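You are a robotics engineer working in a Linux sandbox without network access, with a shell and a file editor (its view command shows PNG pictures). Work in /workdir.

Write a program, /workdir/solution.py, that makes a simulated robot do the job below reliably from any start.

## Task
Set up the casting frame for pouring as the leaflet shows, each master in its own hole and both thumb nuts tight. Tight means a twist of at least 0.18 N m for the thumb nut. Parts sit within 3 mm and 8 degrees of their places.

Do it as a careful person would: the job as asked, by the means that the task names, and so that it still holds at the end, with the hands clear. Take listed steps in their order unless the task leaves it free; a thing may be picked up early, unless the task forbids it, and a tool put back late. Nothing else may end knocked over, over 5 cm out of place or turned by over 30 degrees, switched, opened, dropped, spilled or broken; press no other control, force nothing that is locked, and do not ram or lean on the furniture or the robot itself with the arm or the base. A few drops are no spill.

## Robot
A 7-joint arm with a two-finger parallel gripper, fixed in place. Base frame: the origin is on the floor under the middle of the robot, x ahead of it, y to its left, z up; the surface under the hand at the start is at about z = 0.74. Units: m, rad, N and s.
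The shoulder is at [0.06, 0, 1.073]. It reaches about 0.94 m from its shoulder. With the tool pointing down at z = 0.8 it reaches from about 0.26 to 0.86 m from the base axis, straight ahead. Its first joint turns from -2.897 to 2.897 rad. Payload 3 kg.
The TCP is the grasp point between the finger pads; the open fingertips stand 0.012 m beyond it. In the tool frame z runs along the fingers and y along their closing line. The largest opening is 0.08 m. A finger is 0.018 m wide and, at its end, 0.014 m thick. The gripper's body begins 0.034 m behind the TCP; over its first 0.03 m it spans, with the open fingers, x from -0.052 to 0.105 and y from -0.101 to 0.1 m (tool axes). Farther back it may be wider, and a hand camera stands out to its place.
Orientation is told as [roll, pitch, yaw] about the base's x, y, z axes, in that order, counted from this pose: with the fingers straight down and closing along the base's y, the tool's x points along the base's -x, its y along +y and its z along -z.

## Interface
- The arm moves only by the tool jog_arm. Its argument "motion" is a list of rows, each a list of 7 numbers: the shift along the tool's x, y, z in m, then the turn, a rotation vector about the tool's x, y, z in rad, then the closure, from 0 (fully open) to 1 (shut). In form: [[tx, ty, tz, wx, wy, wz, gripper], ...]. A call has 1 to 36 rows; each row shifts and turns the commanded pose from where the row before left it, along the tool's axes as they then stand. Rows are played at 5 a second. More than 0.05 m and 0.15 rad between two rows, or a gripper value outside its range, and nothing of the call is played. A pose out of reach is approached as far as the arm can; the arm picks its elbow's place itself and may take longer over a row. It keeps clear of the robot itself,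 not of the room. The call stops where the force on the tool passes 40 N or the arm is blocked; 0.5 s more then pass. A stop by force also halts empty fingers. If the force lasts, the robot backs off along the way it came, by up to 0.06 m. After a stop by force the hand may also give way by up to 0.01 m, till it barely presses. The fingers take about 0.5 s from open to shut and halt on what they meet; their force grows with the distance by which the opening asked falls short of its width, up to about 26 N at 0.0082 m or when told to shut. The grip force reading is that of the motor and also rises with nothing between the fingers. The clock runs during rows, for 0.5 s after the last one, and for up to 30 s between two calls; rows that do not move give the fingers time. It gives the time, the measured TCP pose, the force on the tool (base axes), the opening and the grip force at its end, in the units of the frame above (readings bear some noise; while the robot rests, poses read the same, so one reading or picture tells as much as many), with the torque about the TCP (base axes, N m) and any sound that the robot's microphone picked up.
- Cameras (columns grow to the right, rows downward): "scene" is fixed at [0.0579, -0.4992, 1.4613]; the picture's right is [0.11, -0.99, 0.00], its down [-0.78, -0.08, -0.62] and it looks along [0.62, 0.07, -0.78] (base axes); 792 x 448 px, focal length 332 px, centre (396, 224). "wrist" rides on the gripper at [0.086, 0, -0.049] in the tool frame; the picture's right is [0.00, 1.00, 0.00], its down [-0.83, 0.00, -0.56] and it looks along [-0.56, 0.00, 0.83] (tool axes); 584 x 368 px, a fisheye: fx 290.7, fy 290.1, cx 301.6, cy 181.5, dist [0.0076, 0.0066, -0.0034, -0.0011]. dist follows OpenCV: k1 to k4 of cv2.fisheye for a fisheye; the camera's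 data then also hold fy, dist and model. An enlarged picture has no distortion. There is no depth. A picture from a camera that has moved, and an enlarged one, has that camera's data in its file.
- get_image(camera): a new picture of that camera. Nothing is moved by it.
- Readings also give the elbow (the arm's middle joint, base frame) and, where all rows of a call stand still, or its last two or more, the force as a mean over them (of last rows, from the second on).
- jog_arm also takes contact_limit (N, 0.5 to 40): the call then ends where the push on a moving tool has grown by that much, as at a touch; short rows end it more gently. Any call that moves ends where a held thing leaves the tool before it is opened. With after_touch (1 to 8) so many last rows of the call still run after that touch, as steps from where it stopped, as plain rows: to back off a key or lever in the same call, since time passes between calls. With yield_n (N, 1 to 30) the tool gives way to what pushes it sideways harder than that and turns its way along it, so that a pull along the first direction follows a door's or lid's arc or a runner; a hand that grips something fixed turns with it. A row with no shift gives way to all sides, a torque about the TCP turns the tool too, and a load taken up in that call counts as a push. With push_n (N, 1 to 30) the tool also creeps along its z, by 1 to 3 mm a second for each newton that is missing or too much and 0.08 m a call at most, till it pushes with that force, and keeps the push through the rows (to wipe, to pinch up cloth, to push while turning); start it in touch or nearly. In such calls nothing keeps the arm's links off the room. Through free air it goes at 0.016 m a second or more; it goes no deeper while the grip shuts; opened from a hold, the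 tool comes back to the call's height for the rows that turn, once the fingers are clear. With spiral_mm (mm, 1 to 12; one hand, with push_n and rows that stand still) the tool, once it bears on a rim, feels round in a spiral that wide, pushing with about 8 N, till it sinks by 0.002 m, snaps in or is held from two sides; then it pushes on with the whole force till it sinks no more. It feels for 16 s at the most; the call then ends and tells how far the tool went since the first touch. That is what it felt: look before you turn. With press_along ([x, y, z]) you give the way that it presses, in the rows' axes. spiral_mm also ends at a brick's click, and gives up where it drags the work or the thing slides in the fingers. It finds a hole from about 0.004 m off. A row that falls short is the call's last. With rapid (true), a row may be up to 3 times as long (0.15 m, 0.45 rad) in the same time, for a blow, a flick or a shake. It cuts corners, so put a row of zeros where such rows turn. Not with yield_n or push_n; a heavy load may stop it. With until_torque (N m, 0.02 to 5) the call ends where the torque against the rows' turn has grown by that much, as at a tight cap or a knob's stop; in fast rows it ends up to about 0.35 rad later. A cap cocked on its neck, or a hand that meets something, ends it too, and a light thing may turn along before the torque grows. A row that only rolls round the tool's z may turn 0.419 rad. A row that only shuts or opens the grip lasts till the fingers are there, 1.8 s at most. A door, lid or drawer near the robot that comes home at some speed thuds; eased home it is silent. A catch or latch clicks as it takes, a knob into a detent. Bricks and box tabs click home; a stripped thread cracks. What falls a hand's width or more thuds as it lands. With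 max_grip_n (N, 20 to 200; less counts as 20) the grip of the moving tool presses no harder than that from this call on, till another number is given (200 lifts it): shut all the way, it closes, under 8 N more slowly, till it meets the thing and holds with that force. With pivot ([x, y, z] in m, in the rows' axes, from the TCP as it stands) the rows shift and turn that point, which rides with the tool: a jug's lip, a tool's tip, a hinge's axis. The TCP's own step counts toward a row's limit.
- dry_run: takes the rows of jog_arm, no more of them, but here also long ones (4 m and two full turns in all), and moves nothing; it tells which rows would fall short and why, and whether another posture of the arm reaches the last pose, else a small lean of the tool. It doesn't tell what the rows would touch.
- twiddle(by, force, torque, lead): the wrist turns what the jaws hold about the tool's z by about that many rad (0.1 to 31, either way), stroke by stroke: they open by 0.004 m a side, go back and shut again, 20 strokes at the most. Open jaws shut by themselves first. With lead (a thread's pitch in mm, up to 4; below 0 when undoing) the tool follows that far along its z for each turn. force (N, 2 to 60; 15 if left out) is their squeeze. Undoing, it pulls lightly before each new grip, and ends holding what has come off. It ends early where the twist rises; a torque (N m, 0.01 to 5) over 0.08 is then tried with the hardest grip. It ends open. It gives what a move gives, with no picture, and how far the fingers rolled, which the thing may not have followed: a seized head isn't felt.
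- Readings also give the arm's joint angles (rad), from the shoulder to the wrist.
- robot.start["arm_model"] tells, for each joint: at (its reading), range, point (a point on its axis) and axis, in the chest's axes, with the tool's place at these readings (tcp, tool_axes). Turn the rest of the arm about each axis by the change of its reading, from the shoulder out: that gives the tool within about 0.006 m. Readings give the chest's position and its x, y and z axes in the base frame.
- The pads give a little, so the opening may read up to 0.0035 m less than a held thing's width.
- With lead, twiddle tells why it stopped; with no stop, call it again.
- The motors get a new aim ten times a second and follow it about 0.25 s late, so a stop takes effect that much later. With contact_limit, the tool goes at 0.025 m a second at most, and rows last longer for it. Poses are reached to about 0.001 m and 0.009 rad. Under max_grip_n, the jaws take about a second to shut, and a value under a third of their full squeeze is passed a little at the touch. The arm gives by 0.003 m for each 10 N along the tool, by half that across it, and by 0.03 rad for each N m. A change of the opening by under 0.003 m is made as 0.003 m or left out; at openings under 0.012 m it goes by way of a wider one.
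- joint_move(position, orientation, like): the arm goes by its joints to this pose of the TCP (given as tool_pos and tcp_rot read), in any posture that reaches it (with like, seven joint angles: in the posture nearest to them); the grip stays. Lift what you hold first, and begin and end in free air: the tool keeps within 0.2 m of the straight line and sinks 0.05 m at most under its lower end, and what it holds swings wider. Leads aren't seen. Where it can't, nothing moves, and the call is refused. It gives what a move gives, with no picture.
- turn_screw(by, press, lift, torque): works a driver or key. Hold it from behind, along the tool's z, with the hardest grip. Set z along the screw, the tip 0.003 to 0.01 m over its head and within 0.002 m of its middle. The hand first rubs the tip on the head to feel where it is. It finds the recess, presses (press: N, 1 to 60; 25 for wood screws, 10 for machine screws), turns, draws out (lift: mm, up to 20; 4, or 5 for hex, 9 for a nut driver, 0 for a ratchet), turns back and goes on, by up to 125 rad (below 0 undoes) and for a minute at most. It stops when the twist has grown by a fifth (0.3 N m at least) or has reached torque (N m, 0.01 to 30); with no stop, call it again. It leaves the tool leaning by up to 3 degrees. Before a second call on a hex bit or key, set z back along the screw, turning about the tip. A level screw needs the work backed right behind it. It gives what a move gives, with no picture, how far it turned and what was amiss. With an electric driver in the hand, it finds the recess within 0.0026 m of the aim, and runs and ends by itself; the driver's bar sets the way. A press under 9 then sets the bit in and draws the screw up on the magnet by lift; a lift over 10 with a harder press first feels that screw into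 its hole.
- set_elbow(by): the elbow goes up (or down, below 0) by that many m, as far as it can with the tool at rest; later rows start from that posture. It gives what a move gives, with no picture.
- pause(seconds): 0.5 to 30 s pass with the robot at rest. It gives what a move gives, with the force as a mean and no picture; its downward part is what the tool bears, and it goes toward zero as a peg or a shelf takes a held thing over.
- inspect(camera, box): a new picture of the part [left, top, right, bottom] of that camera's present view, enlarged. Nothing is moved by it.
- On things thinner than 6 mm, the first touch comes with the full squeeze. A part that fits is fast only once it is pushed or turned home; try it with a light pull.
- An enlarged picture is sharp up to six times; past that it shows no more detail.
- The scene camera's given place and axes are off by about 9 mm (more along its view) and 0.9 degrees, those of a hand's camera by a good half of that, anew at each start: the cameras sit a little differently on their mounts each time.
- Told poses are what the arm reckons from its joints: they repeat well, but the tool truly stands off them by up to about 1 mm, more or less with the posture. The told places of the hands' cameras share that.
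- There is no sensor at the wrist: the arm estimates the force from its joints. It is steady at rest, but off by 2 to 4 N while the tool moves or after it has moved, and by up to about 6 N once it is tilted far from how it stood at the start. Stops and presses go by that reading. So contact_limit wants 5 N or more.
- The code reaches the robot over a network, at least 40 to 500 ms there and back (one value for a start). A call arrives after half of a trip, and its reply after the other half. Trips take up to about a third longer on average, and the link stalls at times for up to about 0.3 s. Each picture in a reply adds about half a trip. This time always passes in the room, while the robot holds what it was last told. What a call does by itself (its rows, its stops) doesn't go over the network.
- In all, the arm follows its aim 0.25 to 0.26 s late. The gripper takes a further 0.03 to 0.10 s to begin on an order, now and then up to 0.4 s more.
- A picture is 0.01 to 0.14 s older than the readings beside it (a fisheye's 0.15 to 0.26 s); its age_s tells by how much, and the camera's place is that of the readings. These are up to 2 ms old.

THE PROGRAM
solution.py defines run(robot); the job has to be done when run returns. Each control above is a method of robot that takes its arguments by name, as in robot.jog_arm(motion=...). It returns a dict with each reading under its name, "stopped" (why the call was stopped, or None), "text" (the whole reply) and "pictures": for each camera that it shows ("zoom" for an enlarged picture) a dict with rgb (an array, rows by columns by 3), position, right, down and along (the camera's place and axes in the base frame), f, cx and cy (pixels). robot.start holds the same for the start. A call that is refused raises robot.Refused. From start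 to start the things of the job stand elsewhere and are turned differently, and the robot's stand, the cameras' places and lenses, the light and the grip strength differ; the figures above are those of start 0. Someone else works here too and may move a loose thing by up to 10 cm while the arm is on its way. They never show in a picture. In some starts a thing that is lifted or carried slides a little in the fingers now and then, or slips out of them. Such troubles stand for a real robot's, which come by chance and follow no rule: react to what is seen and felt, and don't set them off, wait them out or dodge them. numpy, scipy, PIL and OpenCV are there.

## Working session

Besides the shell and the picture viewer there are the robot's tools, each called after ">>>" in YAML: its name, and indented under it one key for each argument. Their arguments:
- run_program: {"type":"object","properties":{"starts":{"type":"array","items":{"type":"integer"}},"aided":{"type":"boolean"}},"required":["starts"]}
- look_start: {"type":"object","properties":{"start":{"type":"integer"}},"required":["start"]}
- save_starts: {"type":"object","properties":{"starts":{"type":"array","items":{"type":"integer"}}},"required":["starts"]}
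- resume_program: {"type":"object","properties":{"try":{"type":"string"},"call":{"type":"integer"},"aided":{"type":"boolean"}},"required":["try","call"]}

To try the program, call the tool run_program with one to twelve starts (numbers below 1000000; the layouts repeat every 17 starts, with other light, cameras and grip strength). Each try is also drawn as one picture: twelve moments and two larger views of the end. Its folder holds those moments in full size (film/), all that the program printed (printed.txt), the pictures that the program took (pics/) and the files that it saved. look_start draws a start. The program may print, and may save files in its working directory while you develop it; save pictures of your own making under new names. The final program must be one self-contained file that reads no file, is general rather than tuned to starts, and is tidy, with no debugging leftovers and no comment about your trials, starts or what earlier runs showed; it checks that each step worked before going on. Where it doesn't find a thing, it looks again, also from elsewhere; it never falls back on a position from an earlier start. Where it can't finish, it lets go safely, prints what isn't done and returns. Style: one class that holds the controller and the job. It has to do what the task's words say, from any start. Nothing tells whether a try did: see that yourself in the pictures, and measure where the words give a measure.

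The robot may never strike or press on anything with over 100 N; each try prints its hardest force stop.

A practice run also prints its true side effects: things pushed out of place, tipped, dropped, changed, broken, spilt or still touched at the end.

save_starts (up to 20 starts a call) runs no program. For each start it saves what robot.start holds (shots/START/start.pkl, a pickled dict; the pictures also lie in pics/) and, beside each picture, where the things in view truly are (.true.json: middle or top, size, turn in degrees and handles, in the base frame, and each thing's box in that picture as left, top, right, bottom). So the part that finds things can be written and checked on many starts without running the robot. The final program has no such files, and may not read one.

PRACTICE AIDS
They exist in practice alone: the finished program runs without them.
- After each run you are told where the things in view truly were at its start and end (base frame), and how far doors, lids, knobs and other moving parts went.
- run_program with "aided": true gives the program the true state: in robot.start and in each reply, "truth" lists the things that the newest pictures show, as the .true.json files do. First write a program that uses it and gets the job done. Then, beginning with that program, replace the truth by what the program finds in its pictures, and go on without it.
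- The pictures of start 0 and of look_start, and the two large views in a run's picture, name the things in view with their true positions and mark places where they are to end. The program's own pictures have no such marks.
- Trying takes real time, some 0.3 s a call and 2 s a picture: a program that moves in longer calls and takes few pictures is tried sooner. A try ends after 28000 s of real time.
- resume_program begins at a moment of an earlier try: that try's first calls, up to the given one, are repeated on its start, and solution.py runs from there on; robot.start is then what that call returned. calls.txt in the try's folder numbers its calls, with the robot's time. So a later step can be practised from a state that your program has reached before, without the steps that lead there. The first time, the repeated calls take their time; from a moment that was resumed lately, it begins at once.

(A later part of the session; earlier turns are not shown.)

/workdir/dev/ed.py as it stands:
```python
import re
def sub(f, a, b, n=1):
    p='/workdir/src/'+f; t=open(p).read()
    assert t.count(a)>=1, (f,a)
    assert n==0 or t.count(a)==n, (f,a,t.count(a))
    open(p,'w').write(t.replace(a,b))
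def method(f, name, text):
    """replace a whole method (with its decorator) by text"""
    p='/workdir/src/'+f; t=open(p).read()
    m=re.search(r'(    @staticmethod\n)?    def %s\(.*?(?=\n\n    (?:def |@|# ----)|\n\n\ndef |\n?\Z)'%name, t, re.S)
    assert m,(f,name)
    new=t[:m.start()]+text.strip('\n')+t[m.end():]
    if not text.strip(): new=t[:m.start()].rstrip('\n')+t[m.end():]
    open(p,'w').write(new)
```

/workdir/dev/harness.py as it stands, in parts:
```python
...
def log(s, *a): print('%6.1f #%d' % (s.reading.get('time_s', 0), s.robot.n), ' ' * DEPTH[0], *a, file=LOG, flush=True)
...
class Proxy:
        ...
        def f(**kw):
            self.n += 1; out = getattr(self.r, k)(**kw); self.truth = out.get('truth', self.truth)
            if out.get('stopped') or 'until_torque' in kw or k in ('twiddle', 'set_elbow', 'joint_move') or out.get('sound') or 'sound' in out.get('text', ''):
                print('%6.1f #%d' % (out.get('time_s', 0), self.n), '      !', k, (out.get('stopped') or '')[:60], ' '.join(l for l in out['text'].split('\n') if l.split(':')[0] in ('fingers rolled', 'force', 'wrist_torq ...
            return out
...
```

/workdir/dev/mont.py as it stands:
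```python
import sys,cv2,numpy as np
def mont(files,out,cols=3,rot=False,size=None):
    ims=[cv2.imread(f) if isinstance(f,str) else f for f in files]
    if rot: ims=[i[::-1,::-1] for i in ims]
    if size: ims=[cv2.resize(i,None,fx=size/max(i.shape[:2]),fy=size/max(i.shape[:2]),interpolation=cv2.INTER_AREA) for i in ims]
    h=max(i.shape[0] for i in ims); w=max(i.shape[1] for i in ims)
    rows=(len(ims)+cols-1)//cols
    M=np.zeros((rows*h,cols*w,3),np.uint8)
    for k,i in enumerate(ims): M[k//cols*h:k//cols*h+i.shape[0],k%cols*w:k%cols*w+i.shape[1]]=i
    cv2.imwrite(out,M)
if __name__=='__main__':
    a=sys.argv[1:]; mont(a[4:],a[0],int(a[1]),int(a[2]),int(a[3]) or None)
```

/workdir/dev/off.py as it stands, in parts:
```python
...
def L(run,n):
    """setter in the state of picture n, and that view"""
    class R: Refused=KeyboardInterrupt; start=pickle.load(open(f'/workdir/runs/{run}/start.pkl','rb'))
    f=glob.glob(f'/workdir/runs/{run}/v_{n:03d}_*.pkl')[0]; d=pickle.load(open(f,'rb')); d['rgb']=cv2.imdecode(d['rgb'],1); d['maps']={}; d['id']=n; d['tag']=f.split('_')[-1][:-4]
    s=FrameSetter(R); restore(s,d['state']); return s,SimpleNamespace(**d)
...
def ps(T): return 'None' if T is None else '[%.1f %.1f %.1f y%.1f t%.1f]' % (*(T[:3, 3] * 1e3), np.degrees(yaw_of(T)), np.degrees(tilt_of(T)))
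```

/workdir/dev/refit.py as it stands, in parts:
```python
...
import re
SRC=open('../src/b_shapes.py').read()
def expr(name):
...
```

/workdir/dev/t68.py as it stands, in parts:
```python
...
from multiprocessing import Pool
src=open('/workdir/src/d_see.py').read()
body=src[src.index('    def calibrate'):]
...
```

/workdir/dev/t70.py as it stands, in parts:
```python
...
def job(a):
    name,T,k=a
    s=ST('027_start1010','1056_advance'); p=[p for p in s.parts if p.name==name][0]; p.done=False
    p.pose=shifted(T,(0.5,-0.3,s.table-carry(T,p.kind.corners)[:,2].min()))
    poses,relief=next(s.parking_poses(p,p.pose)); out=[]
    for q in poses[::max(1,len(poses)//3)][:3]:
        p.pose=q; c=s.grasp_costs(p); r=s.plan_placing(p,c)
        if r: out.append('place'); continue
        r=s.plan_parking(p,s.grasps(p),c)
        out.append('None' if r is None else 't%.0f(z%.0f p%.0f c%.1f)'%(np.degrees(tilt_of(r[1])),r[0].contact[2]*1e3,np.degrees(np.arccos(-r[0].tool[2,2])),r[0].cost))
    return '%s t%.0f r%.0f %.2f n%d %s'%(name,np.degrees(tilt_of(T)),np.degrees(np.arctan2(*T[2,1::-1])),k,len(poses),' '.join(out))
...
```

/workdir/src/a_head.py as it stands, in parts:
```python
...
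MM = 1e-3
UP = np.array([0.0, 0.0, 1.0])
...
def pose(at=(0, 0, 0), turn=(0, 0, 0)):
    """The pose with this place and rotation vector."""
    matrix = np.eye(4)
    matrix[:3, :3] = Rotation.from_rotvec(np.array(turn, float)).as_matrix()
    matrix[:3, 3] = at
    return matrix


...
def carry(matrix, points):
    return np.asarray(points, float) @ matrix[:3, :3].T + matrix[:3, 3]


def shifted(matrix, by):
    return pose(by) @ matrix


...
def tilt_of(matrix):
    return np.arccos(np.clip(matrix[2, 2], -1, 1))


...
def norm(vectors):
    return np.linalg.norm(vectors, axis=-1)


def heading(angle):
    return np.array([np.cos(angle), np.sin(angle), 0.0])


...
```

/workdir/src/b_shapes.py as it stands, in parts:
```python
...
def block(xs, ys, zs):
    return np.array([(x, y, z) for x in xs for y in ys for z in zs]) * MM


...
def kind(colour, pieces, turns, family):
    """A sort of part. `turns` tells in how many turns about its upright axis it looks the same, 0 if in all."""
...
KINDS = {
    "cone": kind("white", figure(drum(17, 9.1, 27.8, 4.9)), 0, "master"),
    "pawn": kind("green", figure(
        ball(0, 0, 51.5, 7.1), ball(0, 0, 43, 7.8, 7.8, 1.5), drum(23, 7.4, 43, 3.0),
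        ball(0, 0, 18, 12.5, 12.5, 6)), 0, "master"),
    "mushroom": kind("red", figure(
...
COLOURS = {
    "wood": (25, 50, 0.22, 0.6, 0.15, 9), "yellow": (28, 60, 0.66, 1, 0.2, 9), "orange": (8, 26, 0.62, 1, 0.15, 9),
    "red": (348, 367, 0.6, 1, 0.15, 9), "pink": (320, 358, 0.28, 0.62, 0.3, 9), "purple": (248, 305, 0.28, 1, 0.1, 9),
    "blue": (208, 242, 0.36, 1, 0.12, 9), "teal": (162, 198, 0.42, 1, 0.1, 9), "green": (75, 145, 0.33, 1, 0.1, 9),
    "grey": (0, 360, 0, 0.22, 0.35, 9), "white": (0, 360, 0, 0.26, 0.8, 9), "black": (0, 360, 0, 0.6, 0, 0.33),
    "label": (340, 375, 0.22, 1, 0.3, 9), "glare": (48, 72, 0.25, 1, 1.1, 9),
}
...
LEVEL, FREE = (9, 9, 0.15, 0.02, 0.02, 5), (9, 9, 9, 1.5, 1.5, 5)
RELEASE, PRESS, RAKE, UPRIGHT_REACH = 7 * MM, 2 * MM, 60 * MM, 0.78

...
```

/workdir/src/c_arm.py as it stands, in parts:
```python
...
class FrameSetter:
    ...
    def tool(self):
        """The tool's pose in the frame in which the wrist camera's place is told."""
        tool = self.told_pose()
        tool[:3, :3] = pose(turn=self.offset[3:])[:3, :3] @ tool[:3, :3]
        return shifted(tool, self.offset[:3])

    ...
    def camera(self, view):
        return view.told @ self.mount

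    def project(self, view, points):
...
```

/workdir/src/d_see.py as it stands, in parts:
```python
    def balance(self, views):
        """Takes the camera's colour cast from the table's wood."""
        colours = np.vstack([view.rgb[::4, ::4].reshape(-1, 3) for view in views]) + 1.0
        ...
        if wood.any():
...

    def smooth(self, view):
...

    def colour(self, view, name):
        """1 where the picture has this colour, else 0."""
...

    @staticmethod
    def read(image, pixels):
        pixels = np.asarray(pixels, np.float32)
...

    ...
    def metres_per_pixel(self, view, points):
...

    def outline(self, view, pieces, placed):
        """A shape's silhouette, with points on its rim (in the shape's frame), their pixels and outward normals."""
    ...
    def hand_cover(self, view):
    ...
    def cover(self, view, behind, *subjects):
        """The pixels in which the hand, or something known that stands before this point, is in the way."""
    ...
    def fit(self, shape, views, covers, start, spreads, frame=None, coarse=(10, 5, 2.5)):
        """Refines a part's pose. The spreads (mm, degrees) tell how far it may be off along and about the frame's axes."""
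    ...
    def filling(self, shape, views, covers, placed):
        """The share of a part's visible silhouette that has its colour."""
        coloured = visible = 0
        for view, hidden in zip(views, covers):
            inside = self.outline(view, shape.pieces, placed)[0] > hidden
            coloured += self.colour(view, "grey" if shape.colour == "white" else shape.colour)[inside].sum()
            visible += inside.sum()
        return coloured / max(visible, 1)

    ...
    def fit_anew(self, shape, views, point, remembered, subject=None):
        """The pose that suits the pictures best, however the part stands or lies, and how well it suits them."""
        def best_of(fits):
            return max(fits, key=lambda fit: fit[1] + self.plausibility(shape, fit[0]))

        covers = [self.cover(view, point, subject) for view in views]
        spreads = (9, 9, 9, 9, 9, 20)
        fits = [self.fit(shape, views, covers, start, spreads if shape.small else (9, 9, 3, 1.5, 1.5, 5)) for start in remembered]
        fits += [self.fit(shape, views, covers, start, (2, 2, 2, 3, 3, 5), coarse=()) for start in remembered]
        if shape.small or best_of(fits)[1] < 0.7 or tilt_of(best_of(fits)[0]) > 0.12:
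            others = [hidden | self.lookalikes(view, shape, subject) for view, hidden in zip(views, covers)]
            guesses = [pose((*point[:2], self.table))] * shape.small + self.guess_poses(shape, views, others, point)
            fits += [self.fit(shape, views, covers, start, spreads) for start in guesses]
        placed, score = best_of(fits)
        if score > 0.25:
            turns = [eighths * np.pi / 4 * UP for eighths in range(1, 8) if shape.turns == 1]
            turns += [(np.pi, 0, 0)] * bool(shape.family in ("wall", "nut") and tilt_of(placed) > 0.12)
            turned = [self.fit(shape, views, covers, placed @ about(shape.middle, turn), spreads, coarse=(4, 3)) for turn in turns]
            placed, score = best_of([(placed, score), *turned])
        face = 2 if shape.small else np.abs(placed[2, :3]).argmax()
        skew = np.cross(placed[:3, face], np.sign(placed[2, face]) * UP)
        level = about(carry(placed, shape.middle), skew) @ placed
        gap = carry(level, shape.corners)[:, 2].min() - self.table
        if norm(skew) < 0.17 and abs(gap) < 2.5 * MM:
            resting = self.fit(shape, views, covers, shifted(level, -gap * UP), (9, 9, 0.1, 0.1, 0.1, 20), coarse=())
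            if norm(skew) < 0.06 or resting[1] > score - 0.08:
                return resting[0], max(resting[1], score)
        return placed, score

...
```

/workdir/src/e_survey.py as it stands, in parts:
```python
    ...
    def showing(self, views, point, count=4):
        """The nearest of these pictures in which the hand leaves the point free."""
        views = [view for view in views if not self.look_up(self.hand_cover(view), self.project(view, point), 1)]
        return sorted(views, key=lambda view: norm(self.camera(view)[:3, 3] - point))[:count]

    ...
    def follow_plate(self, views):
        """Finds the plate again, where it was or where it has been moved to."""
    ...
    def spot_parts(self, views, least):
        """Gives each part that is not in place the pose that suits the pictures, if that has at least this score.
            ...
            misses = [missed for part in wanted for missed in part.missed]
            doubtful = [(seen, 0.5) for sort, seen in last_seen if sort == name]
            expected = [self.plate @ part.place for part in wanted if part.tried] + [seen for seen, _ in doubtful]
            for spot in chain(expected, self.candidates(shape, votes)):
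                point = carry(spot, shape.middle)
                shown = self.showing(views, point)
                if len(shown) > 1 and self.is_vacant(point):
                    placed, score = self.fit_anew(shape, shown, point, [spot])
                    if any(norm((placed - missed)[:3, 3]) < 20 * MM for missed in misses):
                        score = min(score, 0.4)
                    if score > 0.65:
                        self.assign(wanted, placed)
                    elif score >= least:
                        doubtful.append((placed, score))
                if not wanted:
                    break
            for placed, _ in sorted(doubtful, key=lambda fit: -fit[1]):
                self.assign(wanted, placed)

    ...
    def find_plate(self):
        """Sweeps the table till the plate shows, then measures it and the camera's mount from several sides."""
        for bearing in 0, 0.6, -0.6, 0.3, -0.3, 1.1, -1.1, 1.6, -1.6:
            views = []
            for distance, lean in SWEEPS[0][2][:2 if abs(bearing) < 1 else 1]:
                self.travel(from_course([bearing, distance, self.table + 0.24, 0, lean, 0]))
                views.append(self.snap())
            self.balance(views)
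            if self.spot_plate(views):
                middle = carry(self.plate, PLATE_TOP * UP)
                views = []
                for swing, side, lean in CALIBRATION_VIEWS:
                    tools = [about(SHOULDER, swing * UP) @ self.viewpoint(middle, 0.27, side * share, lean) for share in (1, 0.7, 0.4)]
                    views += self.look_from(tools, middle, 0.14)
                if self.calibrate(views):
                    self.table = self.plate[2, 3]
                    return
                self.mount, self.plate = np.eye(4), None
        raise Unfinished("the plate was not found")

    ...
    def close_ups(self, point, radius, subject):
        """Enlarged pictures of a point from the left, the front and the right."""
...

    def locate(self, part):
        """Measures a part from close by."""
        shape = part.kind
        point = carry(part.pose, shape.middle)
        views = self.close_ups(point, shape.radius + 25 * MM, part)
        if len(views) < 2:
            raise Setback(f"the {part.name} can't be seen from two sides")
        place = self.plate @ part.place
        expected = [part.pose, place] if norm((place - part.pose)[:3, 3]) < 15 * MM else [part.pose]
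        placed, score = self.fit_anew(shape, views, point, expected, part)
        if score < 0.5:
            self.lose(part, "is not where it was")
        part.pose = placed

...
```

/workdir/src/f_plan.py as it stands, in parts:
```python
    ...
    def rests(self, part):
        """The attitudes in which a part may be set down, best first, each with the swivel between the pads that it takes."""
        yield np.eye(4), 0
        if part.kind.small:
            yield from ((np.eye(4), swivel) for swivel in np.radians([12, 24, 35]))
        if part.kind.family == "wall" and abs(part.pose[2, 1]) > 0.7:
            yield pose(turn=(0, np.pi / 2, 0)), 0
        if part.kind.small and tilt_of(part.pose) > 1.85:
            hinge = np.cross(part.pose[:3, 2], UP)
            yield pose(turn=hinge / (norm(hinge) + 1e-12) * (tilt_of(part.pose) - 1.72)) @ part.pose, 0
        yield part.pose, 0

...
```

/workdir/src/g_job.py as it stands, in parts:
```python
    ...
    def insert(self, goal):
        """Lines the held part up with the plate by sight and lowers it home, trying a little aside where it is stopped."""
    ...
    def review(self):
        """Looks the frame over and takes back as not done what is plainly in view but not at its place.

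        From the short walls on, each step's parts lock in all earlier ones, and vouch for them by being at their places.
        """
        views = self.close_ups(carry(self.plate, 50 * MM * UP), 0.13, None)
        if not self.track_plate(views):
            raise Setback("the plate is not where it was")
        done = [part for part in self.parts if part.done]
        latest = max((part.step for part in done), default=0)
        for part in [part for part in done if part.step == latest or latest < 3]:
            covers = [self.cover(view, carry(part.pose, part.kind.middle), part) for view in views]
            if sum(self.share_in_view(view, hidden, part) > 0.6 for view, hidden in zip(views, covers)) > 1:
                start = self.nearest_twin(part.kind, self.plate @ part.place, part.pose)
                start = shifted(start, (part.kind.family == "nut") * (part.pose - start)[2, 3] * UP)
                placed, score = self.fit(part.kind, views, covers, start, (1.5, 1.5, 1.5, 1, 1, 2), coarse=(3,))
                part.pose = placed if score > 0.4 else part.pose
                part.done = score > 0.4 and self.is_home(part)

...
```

>>> resume_program:
  try: "027_start353"
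  call: 218
  aided: true

```text
start 353: the program ran to its end; ended at 413 s after 26 calls; force stops 0; side effects: mould penguin is still touched; picture: runs/028_start353/film.png
truly, at the start (base frame, m): casting plate middle [0.676, -0.02, 0.794], turned 1.0 degrees; locating cone middle [0.417, -0.141, 0.754], turned -150.0 degrees; owl master middle [0.476, -0.336, 0.77], turned -102.0 degrees; cat master middle [0.606, -0.159, 0.768], turned 109.0 degrees; rabbit master middle [0.691, -0.141, 0.767], turned -4.0 degrees; penguin master middle [0.5, -0.225, 0.767], turned -172.0 degrees; mushroom master middle [0.775, -0.15, 0.765], turned -152.0 degrees; pawn master middle [0.509, -0.007, 0.769], turned 36.0 degrees; locating cone middle [0.694, -0.184, 0.754], turned 125.0 degrees; long wall middle [0.712, 0.268, 0.782], turned -94.0 degrees; short wall middle [0.616, 0.274, 0.782], turned -94.0 degrees; long wall middle [0.76, 0.265, 0.782], turned -94.0 degrees; short wall middle [0.664, 0.271, 0.782], turned -94.0 degrees; clamp bar middle [0.805, -0.389, 0.746], turned 49.0 degrees; thumb nut middle [0.525, -0.149, 0.747], turned 13.0 degrees; thumb nut middle [0.777, -0.218, 0.747], turned -70.0 degrees
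truly, at the end (base frame, m): casting plate middle [0.676, -0.02, 0.794], turned 1.0 degrees; owl master middle [0.476, -0.336, 0.77], turned -102.0 degrees; cat master middle [0.655, -0.135, 0.752], turned 74.0 degrees; rabbit master middle [0.692, -0.141, 0.767], turned -4.0 degrees; penguin master middle [0.432, -0.47, 0.767], turned 11.0 degrees; mushroom master middle [0.659, 0.0, 0.774], turned 2.0 degrees; pawn master middle [0.509, -0.007, 0.769], turned 36.0 degrees; locating cone middle [0.73, 0.001, 0.764], turned -154.0 degrees; long wall middle [0.712, 0.268, 0.782], turned -94.0 degrees; short wall middle [0.616, 0.274, 0.782], turned -94.0 degrees; long wall middle [0.76, 0.265, 0.782], turned -94.0 degrees; short wall middle [0.664, 0.271, 0.782], turned -94.0 degrees; clamp bar middle [0.805, -0.389, 0.746], turned 49.0 degrees; thumb nut middle [0.525, -0.149, 0.747], turned 13.0 degrees; thumb nut middle [0.777, -0.218, 0.747], turned -70.0 degrees; master holder middle [0.605, -0.305, 0.748], turned -90.0 degrees
touch tilt 25 [0.438, -0.475, 0.767] [0.733, 0.8] force [-0.2, 0.3, 0.7] tool [ 430.  -469.   762.4] w 0.0222
angle -24.87664070423132 draw [-5.8  5.7  1.6]
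pressed 2 tilt 25 [0.438, -0.475, 0.767] [0.733, 0.8] force [-0.8, 0.8, 4.8] tool [ 430.1 -469.   762.3] w 0.0222
half tilt 25 [0.436, -0.473, 0.766] [0.733, 0.8] force [2.6, -2.3, 5.4] tool [ 428.3 -467.7  762.2] w 0.0222
drawn tilt 25 [0.432, -0.47, 0.767] [0.733, 0.8] force [4.0, -4.4, 6.5] tool [ 424.  -464.1  762.3] w 0.0222
lifted tilt 26 [0.431, -0.467, 0.767] [0.734, 0.801] force [2.0, -1.3, -1.5] tool [ 423.4 -461.6  763.3] w 0.0222
pressed 4 tilt 41 [0.437, -0.477, 0.763] [0.73, 0.797] force [-0.3, 1.4, 4.0] tool [ 428.8 -469.6  759.4] w 0.0222
half tilt 40 [0.437, -0.474, 0.764] [0.73, 0.798] force [2.4, -0.5, 3.5] tool [ 427.9 -467.1  759.4] w 0.0222
drawn tilt 41 [0.433, -0.47, 0.764] [0.73, 0.797] force [1.4, -0.2, 0.8] tool [ 424.3 -462.2  759.4] w 0.0222
lifted tilt 41 [0.432, -0.471, 0.77] [0.736, 0.804] force [1.4, -1.3, -0.5] tool [ 423.6 -463.4  765.8] w 0.0222
pressed 6 tilt 45 [0.439, -0.477, 0.762] [0.729, 0.796] force [-0.6, 1.8, 3.1] tool [ 429.8 -469.6  758.5] w 0.0222
half tilt 44 [0.438, -0.475, 0.763] [0.729, 0.796] force [2.3, -0.8, 6.2] tool [ 428.8 -467.8  758.5] w 0.0222
drawn tilt 45 [0.433, -0.471, 0.762] [0.729, 0.796] force [3.9, -2.3, 6.5] tool [ 424.5 -463.3  758.5] w 0.0222
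lifted tilt 46 [0.432, -0.47, 0.767] [0.734, 0.801] force [-0.7, -0.1, -1.3] tool [ 422.7 -462.2  763.3] w 0.0222
```

```bash
cd /workdir; python3 - <<'E'
import sys; sys.path.insert(0,'/workdir/dev')
from ed import *
sub('f_plan.py','''            yield from ((np.eye(4), swivel) for swivel in np.radians([12, 24, 35]))
''','''            yield np.eye(4), SWIVEL
''')
sub('b_shapes.py','RELEASE, PRESS, RAKE, UPRIGHT_REACH = 7 * MM, 2 * MM, 60 * MM, 0.78','RELEASE, PRESS, SWIVEL, RAKE, UPRIGHT_REACH = 7 * MM, 3 * MM, np.radians(12), 60 * MM, 0.78')
sub('d_see.py','''    @staticmethod
    def attitudes(shape):''','''    def edge_poses(self, shape, views, covers, point):
        """Poses near this point in which a round part's rim would lie on the pictures' edges, whatever their colour."""
        shifts = block(np.arange(-24, 25, 2), np.arange(-24, 25, 2), (0, 10, 13, 16))
        turns = [pose(turn=np.radians(tilt) * heading(way)) for tilt in (0, 23, 46, 68, 90, 114, 135, 157, 180)
                 for way in np.linspace(0, 2 * np.pi, 1 + int(21 * np.sin(np.radians(tilt))), endpoint=False)]
        rests = [shifted(turn, np.r_[(point - carry(turn, shape.middle))[:2], self.table - carry(turn, shape.corners)[:, 2].min()])
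                 for turn in turns]
        totals = np.zeros((len(rests), len(shifts)))
        for view, hidden in zip(views, covers):
            down, across = np.gradient(self.smooth(view), axis=(0, 1))
            slopes = np.array([norm(across * x + down * y) for x, y, _ in map(heading, np.arange(8) * np.pi / 8)])
            size = max(MM / self.metres_per_pixel(view, point), 0.8)
            edges = np.array([cv2.GaussianBlur(cv2.dilate(edge, np.ones((int(size) | 1,) * 2)), (0, 0), 0.7 * size) * (hidden == 0)
                              for edge in np.clip(slopes - 1.5 * np.roll(slopes, 4, 0) - 1, 0, 4).astype(np.float32)])
            low = point * [1, 1, 0] + (self.table + shape.radius) * UP
            moves = self.project(view, low + shifts) - self.project(view, low)
            for total, rest in zip(totals, rests):
                pixels, normals = (values[::len(values) // 50 + 1] for values in self.outline(view, shape.pieces, rest)[2:])
                ways = np.round(np.arctan2(normals[:, 1], normals[:, 0]) * 8 / np.pi).astype(int) % 8
                columns, rows = np.clip(pixels + moves[:, None] + 0.5, 0, np.array(hidden.shape[::-1]) - 1).astype(int).transpose(2, 0, 1)
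                total += edges[ways, rows, columns].sum(1) / max(len(ways), 1)
        return [shifted(rests[best], shifts[totals[best].argmax()]) for best in np.argsort(-totals.max(1))[:4]]

    @staticmethod
    def attitudes(shape):''')
E
cd dev; cat > t71.py <<'E'
from off import *
ims=[]
cases=[('027_start1005',n) for n in (113,129,145,161,187,223,239)]+[('027_start1010',n) for n in (21,50,55,60,75,80,85,107,148,164,247)]
for run,n0 in cases:
    s,_=L(run,n0); vs=[L(run,i)[1] for i in range(n0,n0+3)]
    def off(p): return sum(norm(s.project(v,carry(p.pose,p.kind.middle))-np.array(v.rgb.shape[1::-1])/2) for v in vs)
    p=min([p for p in s.parts if p.pose is not None and p.name=='cone'],key=off); pt=carry(p.pose,p.kind.middle)
    cov=[s.cover(v,pt,p) for v in vs]; t=time.time(); G=s.edge_poses(p.kind,vs,cov,pt); t=time.time()-t
    F=[s.fit(p.kind,vs,cov,g,(9,9,9,20,20,20),coarse=()) for g in G]
    F2=[s.fit(p.kind,vs,cov,g,(9,9,9,20,20,20),coarse=()) for g,_ in F]
    print(run,n0,'%.1fs'%t,' '.join('t%.0f>%.0f %.2f/%.2f'%(np.degrees(tilt_of(g)),np.degrees(tilt_of(f2[0])),f[1],f2[1]) for g,f,f2 in zip(G,F,F2)),ps(max(F2,key=lambda f:f[1])[0]))
E
python3 t71.py
```

```text
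027_start1005 113 2.0s t135>121 0.87/0.87 t114>121 0.87/0.87 t90>102 0.48/0.53 t135>141 0.56/0.56 [706.7 -149.1 773.2 y-78.8 t121.1]
027_start1005 129 1.9s t135>135 0.33/0.33 t46>47 0.30/0.28 t114>112 0.33/0.33 t0>5 0.36/0.36 [618.1 -171.8 749.2 y6.6 t4.6]
027_start1005 145 1.7s t0>7 0.01/0.01 t23>15 0.02/0.02 t23>28 0.03/0.03 t23>26 0.02/0.02 [713.9 -91.6 758.6 y5.8 t27.8]
027_start1005 161 1.8s t135>121 0.79/0.79 t114>121 0.80/0.79 t90>119 0.43/0.75 t157>150 0.40/0.51 [706.9 -149.0 773.0 y-89.7 t121.3]
027_start1005 187 1.9s t114>121 0.86/0.85 t135>121 0.85/0.85 t90>101 0.49/0.52 t114>122 0.54/0.85 [707.0 -149.0 772.8 y-84.4 t121.3]
027_start1005 223 1.9s t114>121 0.84/0.84 t135>121 0.84/0.84 t90>93 0.52/0.53 t114>121 0.56/0.84 [707.1 -149.1 772.8 y-135.8 t120.7]
027_start1005 239 1.9s t135>121 0.82/0.83 t114>121 0.84/0.83 t90>113 0.45/0.64 t157>159 0.41/0.44 [706.9 -149.0 773.2 y-83.2 t121.1]
027_start1010 21 1.8s t0>1 0.90/0.90 t23>2 0.60/0.90 t23>1 0.62/0.90 t46>43 0.45/0.47 [449.9 -320.9 740.2 y4.3 t0.7]
027_start1010 50 1.8s t114>116 0.91/0.91 t135>130 0.66/0.69 t90>102 0.55/0.58 t114>116 0.65/0.91 [549.8 -283.8 756.4 y-125.4 t115.9]
027_start1010 55 2.0s t114>116 0.92/0.92 t46>40 0.60/0.60 t46>40 0.59/0.61 t46>46 0.49/0.52 [370.0 -604.2 756.2 y51.4 t115.7]
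027_start1010 60 1.9s t114>116 0.87/0.87 t135>119 0.57/0.77 t114>116 0.86/0.87 t90>115 0.65/0.86 [332.2 -511.3 756.4 y-17.3 t115.7]
027_start1010 75 2.0s t114>115 0.83/0.83 t23>20 0.56/0.55 t114>118 0.54/0.77 t114>115 0.53/0.83 [367.1 -608.0 756.0 y-84.2 t114.9]
027_start1010 80 2.0s t114>116 0.92/0.92 t135>118 0.61/0.88 t90>111 0.58/0.81 t114>116 0.61/0.92 [330.7 -512.2 756.5 y11.5 t115.8]
027_start1010 85 2.0s t114>116 0.92/0.92 t135>116 0.85/0.92 t46>48 0.53/0.52 t23>22 0.51/0.50 [485.3 224.4 756.6 y121.9 t115.9]
027_start1010 107 2.0s t0>1 0.83/0.83 t23>20 0.49/0.49 t23>5 0.52/0.69 t135>129 0.51/0.55 [672.8 -264.9 749.8 y-5.7 t1.0]
027_start1010 148 2.0s t90>91 0.08/0.08 t135>137 0.07/0.08 t90>92 0.11/0.11 t114>116 0.08/0.08 [641.0 15.9 762.8 y-15.7 t92.0]
027_start1010 164 2.1s t114>115 0.91/0.93 t114>115 0.93/0.92 t46>49 0.54/0.54 t46>52 0.55/0.57 [483.3 224.1 756.4 y88.2 t115.3]
027_start1010 247 2.0s t0>1 0.85/0.86 t23>13 0.53/0.55 t23>3 0.53/0.82 t23>2 0.65/0.83 [640.3 -153.9 749.9 y13.2 t1.1]
```

```bash
cd /workdir/dev; cat > t72.py <<'E'
from off import *
import re
COLOURS['steel']=(0,360,0,0.3,0,9); COLOURS['steel2']=(0,360,0,0.36,0,9)
rows=[]
for f in sorted(glob.glob('/workdir/runs/02[0-7]*/v_*_measureheld.pkl')+glob.glob('/workdir/runs/02[0-7]*/v_*_pick.pkl')):
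    run=f.split('/')[-2]; n=int(os.path.basename(f)[2:5])
    try: s,v=L(run,n)
    except Exception as e: continue
    if v.tag=='pick':
        def off(p): return norm(s.project(v,carry(p.pose,p.kind.middle))-np.array(v.rgb.shape[1::-1])/2)
        p=min([p for p in s.parts if p.pose is not None and not p.done],key=off); T=p.pose
    else: p=s.held; T=v.tool@s.in_hand
    if p is None or p.name!='cone': continue
    m=s.outline(v,p.kind.pieces,T)[0]; ins=m>s.hand_cover(v); out=(cv2.dilate(m,np.ones((91,91)))>cv2.dilate(m,np.ones((21,21))))&(s.hand_cover(v)==0)
    rows.append((run,n,v.tag,*[s.colour(v,c)[ins].mean() for c in('grey','steel','steel2','steel or black')],*[s.colour(v,c)[out].mean() for c in('grey','steel','steel2','steel or black')]))
rows.sort(key=lambda r:r[3]); print(len(rows))
for r in rows[:22]: print(*r[:3],np.round(r[3:],2))
print('pick surroundings',np.percentile([r[7:] for r in rows if r[2]=='pick'],[50,80,95],axis=0))
E
python3 t72.py
```

```text
92
027_start1010 24 pick [0. 0. 0. 0. 0. 0. 0. 0.]
027_start353 103 pick [0. 0. 0. 0. 0. 0. 0. 0.]
027_start1010 39 measureheld [0.22 0.76 0.93 0.84 0.39 0.39 0.48 0.4 ]
027_start1010 201 measureheld [0.23 0.51 0.83 0.61 0.48 0.6  0.63 0.6 ]
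027_start1010 219 measureheld [0.26 0.55 0.89 0.66 0.47 0.6  0.64 0.61]
027_start1010 54 measureheld [0.31 0.66 0.72 0.92 0.42 0.43 0.73 0.43]
027_start1010 183 measureheld [0.38 0.56 0.89 0.64 0.39 0.39 0.5  0.39]
027_start1010 178 measureheld [0.42 0.68 0.73 0.68 0.37 0.39 0.51 0.39]
027_start1010 168 measureheld [0.42 0.68 0.76 0.68 0.26 0.28 0.4  0.28]
027_start353 126 measureheld [0.46 0.92 0.98 0.93 0.43 0.45 0.83 0.45]
020_start200 24 pick [0.53 0.83 0.97 0.83 0.   0.   0.   0.  ]
027_start1010 38 pick [0.53 0.95 0.98 0.95 0.08 0.1  0.1  0.1 ]
027_start1010 173 measureheld [0.58 0.68 0.72 0.7  0.34 0.34 0.51 0.34]
027_start1010 218 pick [0.62 0.95 0.98 0.95 0.   0.   0.   0.  ]
027_start1010 102 pick [0.66 0.86 0.98 0.86 0.   0.   0.   0.  ]
027_start1010 78 pick [0.7  0.87 0.95 0.87 0.   0.   0.02 0.01]
027_start1010 237 measureheld [0.74 0.95 0.96 0.97 0.53 0.56 0.56 0.56]
027_start1004 74 measureheld [0.76 1.   1.   1.   0.57 0.61 0.66 0.62]
027_start1010 241 measureheld [0.76 0.99 1.   1.   0.45 0.99 0.99 0.99]
027_start1010 239 measureheld [0.76 0.99 1.   1.   0.44 1.   1.   1.  ]
027_start1010 243 measureheld [0.77 0.99 1.   1.   0.45 0.98 0.98 0.98]
027_start1010 245 measureheld [0.77 0.99 1.   1.   0.44 0.99 0.99 0.99]
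pick surroundings [[0.   0.   0.   0.  ]
 [0.   0.   0.07 0.02]
 [0.09 0.17 0.31 0.21]]
```

```bash
cd /workdir; python3 - <<'E'
import sys; sys.path.insert(0,'/workdir/dev')
from ed import *
sub('d_see.py','''            fits += [self.fit(shape, views, covers, start, spreads) for start in guesses]
''','''            fits += [self.fit(shape, views, covers, start, spreads) for start in guesses]
        if not shape.turns and 0.1 < max(score for _, score in fits) < 0.8:
            fits += [self.fit(shape, views, covers, start, spreads, coarse=()) for start in self.edge_poses(shape, views, others, point)]
''')
sub('d_see.py','''self.colour(view, "grey" if shape.colour == "white" else shape.colour)''','''self.colour(view, "steel or black" if shape.colour == "white" else shape.colour)''')
sub('b_shapes.py','''"glare": (48, 72, 0.25, 1, 1.1, 9),''','''"glare": (48, 72, 0.25, 1, 1.1, 9), "steel": (0, 360, 0, 0.33, 0, 9),''')
sub('e_survey.py','''                    if any(norm((placed - missed)[:3, 3]) < 20 * MM for missed in misses):
                        score = min(score, 0.4)
''','''                    score *= 0.8 ** sum(norm(carry(placed, shape.middle) - carry(missed, shape.middle)) < 20 * MM for missed in misses)
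''')
E
cd dev; cat > t73.py <<'E'
from off import *
from multiprocessing import Pool
def job(a):
    run,n0,forget=a
    s,_=L(run,n0+9); vs=[L(run,i)[1] for i in range(n0,n0+10)]
    s.balance(vs); s.follow_plate(vs); log=[]; plain=s.fit_anew
    def fa(shape,*a):
        t=time.time(); r=plain(shape,*a)
        if shape is KINDS['cone']: log.append('%s %.2f %.0fs'%(ps(r[0]),r[1],time.time()-t))
        return r
    s.fit_anew=fa
    for p in s.parts:
        if p.name=='cone':
            p.missed=[]
            if forget: p.done=False; p.pose=None; p.tried=[]
    t=time.time(); s.spot_parts(vs,0.42)
    return '%s %d %.0fs %s\n     %s'%(run,n0,time.time()-t,[ps(p.pose) for p in s.parts if p.name=='cone'],'\n     '.join(log))
with Pool(2) as P:
    for r in P.imap(job,[('027_start1005',27,0),('027_start1005',116,0),('027_start1005',132,0),('027_start1005',148,1),('027_start1010',89,0),('027_start1010',11,0),('027_start1010',265,1),('027_start1010',317,1)]): print(r,flush=True)
E
time python3 t73.py
```

```text
027_start1005 27 29s ['[868.0 -225.8 739.0 y19.1 t0.0]', '[707.0 -150.2 772.8 y-88.1 t121.1]']
     [784.4 -86.8 755.3 y-118.7 t113.1] 0.39 2s
     [868.0 -225.8 739.0 y19.1 t0.0] 0.70 2s
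     [707.0 -150.2 772.8 y-88.1 t121.1] 0.69 2s
027_start1005 116 9s ['[781.5 -95.5 749.2 y1.5 t0.5]', '[706.5 -149.5 772.8 y-86.9 t119.2]']
     [706.5 -149.5 772.8 y-86.9 t119.2] 0.69 2s
027_start1005 132 9s ['[780.7 -95.6 750.8 y1.8 t0.8]', '[706.8 -149.6 772.4 y-89.4 t118.5]']
     [706.8 -149.6 772.4 y-89.4 t118.5] 0.66 2s
027_start1005 148 14s ['[706.5 -149.9 773.2 y-98.6 t121.1]', '[782.0 -96.2 749.3 y-2.4 t2.1]']
     [764.0 366.0 739.0 y0.0 t0.0] 0.00 0s
     [775.7 307.2 739.0 y-0.8 t0.0] 0.00 0s
     [754.0 -177.7 746.8 y21.2 t71.6] 0.51 2s
     [706.5 -149.9 773.2 y-98.6 t121.1] 0.71 2s
     [771.3 401.1 739.0 y0.1 t0.0] 0.00 0s
     [782.0 -96.2 749.3 y-2.4 t2.1] 0.66 2s
027_start1010 89 34s ['[405.0 -330.0 765.6 y-72.3 t156.9]', '[487.5 225.9 742.2 y4.9 t49.9]']
     [675.5 -274.2 764.2 y96.4 t136.8] 0.47 2s
     [405.0 -330.0 765.6 y-72.3 t156.9] 0.68 1s
     [598.1 -183.0 757.6 y0.2 t114.7] 0.63 2s
     [598.1 -183.0 757.6 y0.2 t114.7] 0.63 2s
     [487.5 225.9 742.2 y4.9 t49.9] 0.76 1s
027_start1010 11 40s ['[445.6 -318.2 767.4 y68.3 t157.5]', '[813.9 -383.5 752.1 y-8.3 t51.7]']
     [597.7 -201.9 748.3 y-6.8 t72.3] 0.64 2s
     [598.1 -183.7 758.5 y-1.2 t120.8] 0.58 2s
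     [597.7 -201.9 748.3 y-6.8 t72.3] 0.64 2s
     [445.6 -318.2 767.4 y68.3 t157.5] 0.66 2s
     [813.9 -383.5 752.1 y-8.3 t51.7] 0.68 2s
027_start1010 265 31s ['[676.4 -264.9 757.1 y10.9 t28.4]', '[597.8 -183.6 758.1 y0.4 t120.2]']
     [592.3 -212.8 763.1 y44.4 t138.7] 0.57 2s
     [597.8 -183.6 758.1 y0.4 t120.2] 0.60 2s
     [597.8 -183.6 758.1 y0.4 t120.2] 0.60 2s
     [643.0 -155.7 757.1 y12.6 t26.1] 0.56 2s
     [676.4 -264.9 757.1 y10.9 t28.4] 0.61 2s
     [611.8 41.3 760.7 y36.9 t97.1] 0.44 2s
     [723.1 -140.9 743.4 y-0.9 t50.3] 0.48 2s
     [598.9 -122.1 749.1 y-17.9 t72.4] 0.50 2s
     [717.2 -228.8 740.7 y-4.0 t52.9] 0.42 2s
     [596.4 -142.5 767.4 y-120.2 t156.6] 0.47 2s
     [610.5 69.0 739.5 y10.7 t0.0] 0.42 2s
     [592.3 -319.7 741.1 y8.1 t18.7] 0.47 2s
     [663.5 244.3 740.9 y4.6 t18.7] 0.46 2s
027_start1010 317 26s ['[677.3 -265.7 755.4 y-14.0 t27.9]', '[595.6 -228.1 756.8 y-0.7 t112.5]']
     [596.6 -202.5 746.3 y-2.8 t65.7] 0.60 2s
     [595.3 -227.6 756.3 y-2.4 t109.5] 0.63 2s
     [677.3 -265.7 755.4 y-14.0 t27.9] 0.72 2s
     [369.9 211.0 768.9 y-39.1 t152.4] 0.55 1s
     [639.5 -154.8 749.7 y1.2 t2.3] 0.63 2s
     [612.2 42.5 761.4 y34.7 t94.4] 0.41 2s
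     [602.1 -141.5 767.3 y4.8 t180.0] 0.47 2s
     [711.3 -155.5 758.9 y-88.9 t122.4] 0.61 2s
     [599.2 85.3 750.5 y-1.8 t15.7] 0.49 2s
     [595.6 -228.1 756.8 y-0.7 t112.5] 0.64 2s
     [592.8 -303.4 743.0 y2.0 t27.7] 0.53 2s
real	1m41.026s
user	3m8.644s
sys	0m4.371s
```

```bash
cd /workdir; python3 - <<'E'
import sys; sys.path.insert(0,'/workdir/dev')
from ed import *
sub('e_survey.py','''        """The nearest of these pictures in which the hand leaves the point free."""''','''        """Of the pictures in which the hand leaves a point free, those that show it largest."""''')
sub('e_survey.py','''key=lambda view: norm(self.camera(view)[:3, 3] - point))[:count]''','''key=lambda view: self.metres_per_pixel(view, point))[:count]''')
sub('e_survey.py','''        views = []
        for (shift, wide, rings), least''','''        views = self.frame_views()
        for (shift, wide, rings), least''')
sub('e_survey.py','''    def locate(self, part):''','''    def frame_views(self):
        return self.close_ups(carry(self.plate, 50 * MM * UP), 0.13, None)

    def locate(self, part):''')
sub('g_job.py','''        views = self.close_ups(carry(self.plate, 50 * MM * UP), 0.13, None)
''','''        views = self.frame_views()
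''')
E
cd dev; python3 - <<'E'
s=open('t73.py').read()
s=s.replace("for i in range(n0,n0+10)]","for i in range(n0,n0+10)]; ex=[L(run,i)[1] for i in range(n0+10,n0+13)]; vs+=ex if ex[0].tag=='review' else [L(run,i)[1] for i in (4,3,7)]")
s=s.replace("('027_start1010',89,0),","('027_start1010',151,0),")
open('t73.py','w').write(s)
E
time python3 t73.py
```

```text
027_start1005 27 39s ['[868.4 -224.9 739.0 y-4.7 t0.0]', '[732.6 -175.0 754.0 y-28.6 t62.9]']
     [796.5 -88.2 759.8 y84.8 t97.1] 0.25 2s
     [868.4 -224.9 739.0 y-4.7 t0.0] 0.80 0s
     [764.0 354.0 739.0 y0.0 t0.0] 0.00 0s
     [732.3 -173.4 758.4 y-90.6 t90.8] 0.46 2s
     [768.0 306.0 739.0 y0.0 t0.0] 0.00 0s
     [763.7 426.6 739.0 y-2.1 t0.0] 0.00 0s
     [766.4 382.5 739.0 y-1.6 t0.0] 0.00 0s
     [732.6 -175.0 754.0 y-28.6 t62.9] 0.49 2s
     [775.0 277.9 739.0 y1.2 t0.0] 0.01 0s
     [720.0 -174.7 747.8 y6.7 t73.3] 0.43 2s
     [772.0 330.0 739.0 y-1.5 t0.0] 0.00 0s
     [853.9 -218.9 755.6 y-178.7 t115.8] 0.46 2s
     [512.2 -228.9 745.9 y-7.4 t63.8] 0.16 1s
     [881.9 -235.4 739.0 y-2.1 t0.0] 0.00 0s
     [756.0 410.0 739.0 y0.0 t0.0] 0.00 0s
027_start1005 116 21s ['[782.9 -94.8 749.2 y1.7 t0.5]', '[705.1 -149.7 776.5 y-101.4 t129.2]']
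     [734.8 -176.2 743.9 y-103.5 t32.3] 0.49 2s
     [722.2 -173.0 764.0 y113.0 t79.6] 0.43 2s
     [705.1 -149.7 776.5 y-101.4 t129.2] 0.64 2s
     [768.0 294.0 739.0 y0.0 t0.0] 0.00 0s
     [772.0 266.0 739.0 y0.0 t0.0] 0.00 0s
     [764.0 334.0 739.0 y0.0 t0.0] 0.00 0s
     [525.6 -215.9 742.0 y5.4 t49.4] 0.19 1s
     [752.0 406.0 739.0 y0.0 t0.0] 0.00 0s
     [771.5 364.6 739.0 y-2.1 t0.0] 0.00 0s
     [605.3 382.8 741.7 y-15.4 t46.6] 0.27 2s
     [706.6 -76.0 764.9 y-169.2 t115.6] 0.40 2s
     [752.3 -53.9 741.8 y-1.9 t18.9] 0.27 2s
027_start1005 132 12s ['[782.5 -95.4 750.8 y1.6 t0.8]', '[706.4 -149.3 774.0 y-82.2 t124.8]']
     [725.5 -172.3 751.4 y-2.0 t19.4] 0.40 2s
     [706.4 -149.3 774.0 y-82.2 t124.8] 0.69 2s
027_start1005 148 19s ['[778.3 -96.1 775.3 y21.2 t153.2]', '[707.1 -149.1 772.3 y-85.9 t119.9]']
     [734.9 -176.6 742.4 y-100.2 t30.6] 0.51 2s
     [764.0 366.0 739.0 y0.0 t0.0] 0.00 0s
     [771.4 401.0 739.0 y0.7 t0.0] 0.00 0s
     [775.8 310.2 739.0 y0.7 t0.0] 0.02 0s
     [778.3 -96.1 775.3 y21.2 t153.2] 0.71 2s
     [754.1 -178.6 746.4 y17.6 t69.8] 0.42 2s
     [711.1 -152.0 765.9 y-75.9 t92.4] 0.59 2s
     [695.5 -79.5 741.4 y1.5 t25.4] 0.42 2s
     [772.6 425.5 739.0 y-0.6 t0.0] 0.00 0s
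     [772.0 258.0 739.0 y0.0 t0.0] 0.00 0s
     [707.1 -149.1 772.3 y-85.9 t119.9] 0.74 2s
027_start1010 151 15s ['[672.9 -264.7 749.8 y-92.8 t0.9]', '[484.8 220.2 761.1 y141.9 t134.6]']
     [596.5 -220.9 764.2 y3.7 t115.1] 0.57 2s
     [597.7 -207.5 764.9 y-2.2 t112.1] 0.47 2s
     [484.8 220.2 761.1 y141.9 t134.6] 0.78 1s
027_start1010 11 43s ['[445.8 -318.0 767.3 y66.3 t157.3]', '[808.6 -386.0 741.2 y-11.6 t13.0]']
     [604.1 -182.0 746.0 y-6.8 t64.5] 0.50 2s
     [602.5 -203.6 745.8 y-15.2 t65.2] 0.51 2s
     [597.7 -209.0 748.9 y0.9 t71.0] 0.51 2s
     [445.8 -318.0 767.3 y66.3 t157.3] 0.66 2s
     [808.6 -386.0 741.2 y-11.6 t13.0] 0.65 2s
027_start1010 265 28s ['[672.5 -265.1 750.2 y-2.8 t1.7]', '[640.3 -154.0 750.1 y1.7 t1.6]']
     [598.4 -190.2 752.7 y0.7 t44.3] 0.55 2s
     [598.4 -190.2 752.7 y0.7 t44.3] 0.55 2s
     [597.4 -186.1 764.5 y2.8 t95.0] 0.56 2s
     [640.3 -154.0 750.1 y1.7 t1.6] 0.62 2s
     [672.5 -265.1 750.2 y-2.8 t1.7] 0.72 2s
     [593.9 -295.8 740.1 y-4.4 t15.0] 0.43 2s
     [612.8 43.0 762.7 y29.9 t99.7] 0.40 2s
     [600.8 -122.6 746.9 y-14.6 t72.2] 0.39 2s
     [662.7 244.0 741.3 y1.8 t18.6] 0.48 2s
     [595.9 -272.7 741.5 y-5.8 t21.3] 0.43 2s
     [610.6 68.8 739.5 y14.6 t0.0] 0.44 2s
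027_start1010 317 25s ['[672.4 -265.1 750.0 y-2.8 t1.3]', '[640.6 -153.9 749.4 y5.8 t1.5]']
     [603.8 -184.9 742.2 y2.8 t46.3] 0.50 2s
     [597.3 -215.7 759.3 y-1.9 t89.5] 0.55 2s
     [597.5 -214.2 765.6 y-1.3 t118.0] 0.56 2s
     [672.2 -175.8 743.4 y4.1 t23.6] 0.46 2s
     [672.4 -265.1 750.0 y-2.8 t1.3] 0.75 2s
     [591.4 -318.9 740.8 y1.5 t19.6] 0.43 2s
     [640.6 -153.9 749.4 y5.8 t1.5] 0.62 2s
     [629.5 25.4 759.1 y70.0 t94.3] 0.45 1s
     [381.7 212.6 776.0 y46.4 t153.9] 0.56 1s
     [597.1 -273.0 741.6 y5.5 t26.0] 0.43 2s
real	1m50.471s
user	3m19.900s
sys	0m4.479s
```

```bash
cd /workdir; for f in runs/02[0-7]*/log.txt; do awk -v f=$f '/===== short wall/{w=1;next} /=====/{w=0} w&&/ insert /{print substr(f,6,13),$4,$5,$6}' $f; done | awk '{z=$4; n++; if (z>5) print} END{print n}'; echo; for f in runs/0[12]*/log.txt; do awk -v f=$f '/ pick width/{t=$1; n++} /slipped out/{printf "%s %.0fs %s %s; ", substr(f,6,13), $1-t, $5, $7} END{}' $f; done; echo; grep -h "SETBACK" runs/02[0-7]*/log.txt | sed 's/.*SETBACK in //' | sort | uniq -c | sort -rn
```

```text
021_start5/lo in insert the
027_start1010 [0.9 0.6 36.2
027_start1010 [0.6 -0.3 35.8
22

015_start3/lo 1s travel thumb; 015_start3/lo 1s travel thumb; 016_start3/lo 2s travel penguin; 016_start3/lo 3s travel penguin; 017_start7/lo 9s advance cone; 017_start7/lo 9s advance mushroom; 017_start7/lo 8s advance penguin; 017_start7/lo 9s advance pawn; 018_start5/lo 9s advance long; 018_start5/lo 9s advance long; 018_start8/lo 9s advance cone; 019_start5/lo 9s advance long; 019_start5/lo 9s advance long; 019_start5/lo 9s advance short; 019_start8/lo 9s advance cone; 019_start8/lo 8s advance penguin; 019_start8/lo 8s advance rabbit; 019_start8/lo 9s advance owl; 019_start8/lo 9s advance cat; 020_start200/ 3s travel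 cone; 020_start200/ 5s travel cone; 020_start200/ 3s empty_hand thumb; 021_start5/lo 6s advance long; 021_start5/lo 5s advance short; 021_start5/lo 90s insert short; 021_start5/lo 5s advance clamp; 021_start5/lo 5s advance thumb; 021_start9/lo 5s advance long; 021_start9/lo 6s advance short; 021_start9/lo 6s advance clamp; 023_start3/lo 4s advance long; 023_start3/lo 4s travel thumb; 023_start3/lo 2s travel long; 023_start3/lo 5s advance short; 023_start3/lo 5s advance clamp; 023_start3/lo 10s lower thumb; 023_start3/lo 5s travel thumb; 023_start3/lo 2s travel thumb; 024_start301/ 4s advance thumb; 024_start301/ 6s travel thumb; 024_start301/ 4s advance thumb; 024_start301/ 2s travel thumb; 024_start304/ 5s advance thumb; 024_start304/ 8s lower thumb; 024_start304/ 6s advance thumb; 024_start306/ 3s advance thumb; 024_start306/ 3s travel thumb; 024_start306/ 4s advance thumb; 024_start316/ 5s advance thumb; 024_start316/ 6s advance thumb; 027_start1005 5s travel cone; 027_start1005 13s lower mushroom; 027_start1010 4s travel owl; 027_start1010 2s travel cat; 027_start1010 1s travel thumb; 027_start353/ 3s travel penguin; 
     15 pick the long wall has been moved
     14 advance the long wall is not where it was
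     11 advance the cone is not where it was
      9 advance the thumb nut slipped out of the fingers
      7 travel the thumb nut slipped out of the fingers
      4 advance there is no way to grasp the long wall
      4 advance the long wall was not found
      3 travel the cone slipped out of the fingers
      3 pick the thumb nut has been moved
      3 measure_held the cone does not sit in the fingers as it should
      3 advance the short wall slipped out of the fingers
      3 advance the long wall slipped out of the fingers
      3 advance the clamp bar slipped out of the fingers
      2 set_down the hand has no room with the cone as it is held
      2 pick the cone has been moved
      2 lower the thumb nut slipped out of the fingers
      2 insert the long wall does not go home
      2 advance there is no way to grasp the thumb nut
      1 travel the penguin slipped out of the fingers
      1 travel the owl slipped out of the fingers
      1 travel the long wall slipped out of the fingers
      1 travel the cat slipped out of the fingers
      1 travel the arm was stopped: stopped in row 3: the held thing left the tool; the commanded pose is now the measured one
      1 pick the thumb nut does not come free
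      1 pick the cone is not between the fingers as it should be
      1 lower the mushroom slipped out of the fingers
      1 insert the short wall slipped out of the fingers
      1 insert the hand has no room with the penguin as it is held
      1 insert the clamp bar does not go home
      1 empty_hand the thumb nut slipped out of the fingers
      1 advance the short wall is not where it was
```

```bash
cd /workdir; python3 - <<'E'
import glob,re,numpy as np
for f in sorted(glob.glob('runs/0[12]*/log.txt')):
    if int(f[5:8])<15: continue
    name=None;g=None;ev=[];n=0
    for l in open(f):
        m=re.search(r'===== (.*) move',l)
        if m: name=m[1]
        m=re.search(r' pick width \S+ force \[.*?\] \[(.*?)\]',l)
        if m: g=np.array(m[1].split(),float); n+=1; g0=g
        m=re.search(r' measure_held \[(.*?)\]',l)
        if m and g is not None:
            h=np.array(m[1].split(),float)
            if np.linalg.norm(h-g)>2.8: ev.append('%s slid %s'%(name,np.round(h-g)))
            g=h
        m=re.search(r'SETBACK in (travel|lower|empty_hand|pick) the (.*) slipped',l)
        if m: ev.append('%s OUT'%m[2])
    if n>2: print(f[5:-8],n,'; '.join(ev))
E
```

```text
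015_start0 19 None slid [-0. -0.  3.]; None slid [-0.  5. -0.]; None slid [-8.  0.  9.]
015_start3 38 None slid [ 0.  8. -0.]; thumb nut OUT; thumb nut OUT; None slid [ 3. -0. -3.]; None slid [-3.  0.  1.]; None slid [ 3. -3.  0.]; None slid [-6.  0. -2.]; None slid [-3. -0.  5.]
016_start0 21 penguin slid [-1. -7. -1.]; cat slid [0. 5. 0.]; thumb nut slid [-8. -1.  7.]
016_start1 19 pawn slid [-0. -4. -0.]; cat slid [-0.  3. -0.]
016_start2 27 cat slid [  0. -12.  -2.]; cat slid [ 3. -0. -0.]
016_start3 11 penguin OUT; penguin OUT
017_start2 7 
017_start7 11 
018_start5 5 
019_start5 4 long wall slid [10.  0.  7.]
019_start8 18 
020_start200 22 cone OUT; cone OUT; cat slid [  0. -13.  -2.]; cat slid [-0. -1.  3.]; short wall slid [-4.  0. 10.]; thumb nut OUT
020_start201 15 penguin slid [-0.  3. -1.]; pawn slid [-0.  6.  0.]; cat slid [  2. -13.   0.]
020_start202 17 cat slid [ -0. -10.  -1.]
020_start203 18 cat slid [-0. 10. -1.]
021_start5 12 
021_start9 9 
022_start5 3 
023_start3 26 thumb nut OUT; long wall OUT; thumb nut OUT; thumb nut OUT; thumb nut slid [-3. -0.  8.]; thumb nut OUT
024_start301 13 thumb nut OUT; thumb nut OUT
024_start304 6 thumb nut OUT
024_start306 9 thumb nut OUT
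024_start316 4 
027_start1004 16 pawn slid [-0. -3. -0.]; cat slid [-0.  4. -0.]
027_start1005 7 cone OUT; mushroom OUT
027_start1010 33 cone slid [-3.  0.  4.]; owl OUT; cat OUT; cat slid [ 0. 11. -1.]; thumb nut OUT
027_start353 22 penguin OUT; cat slid [  0. -10.  -2.]
```

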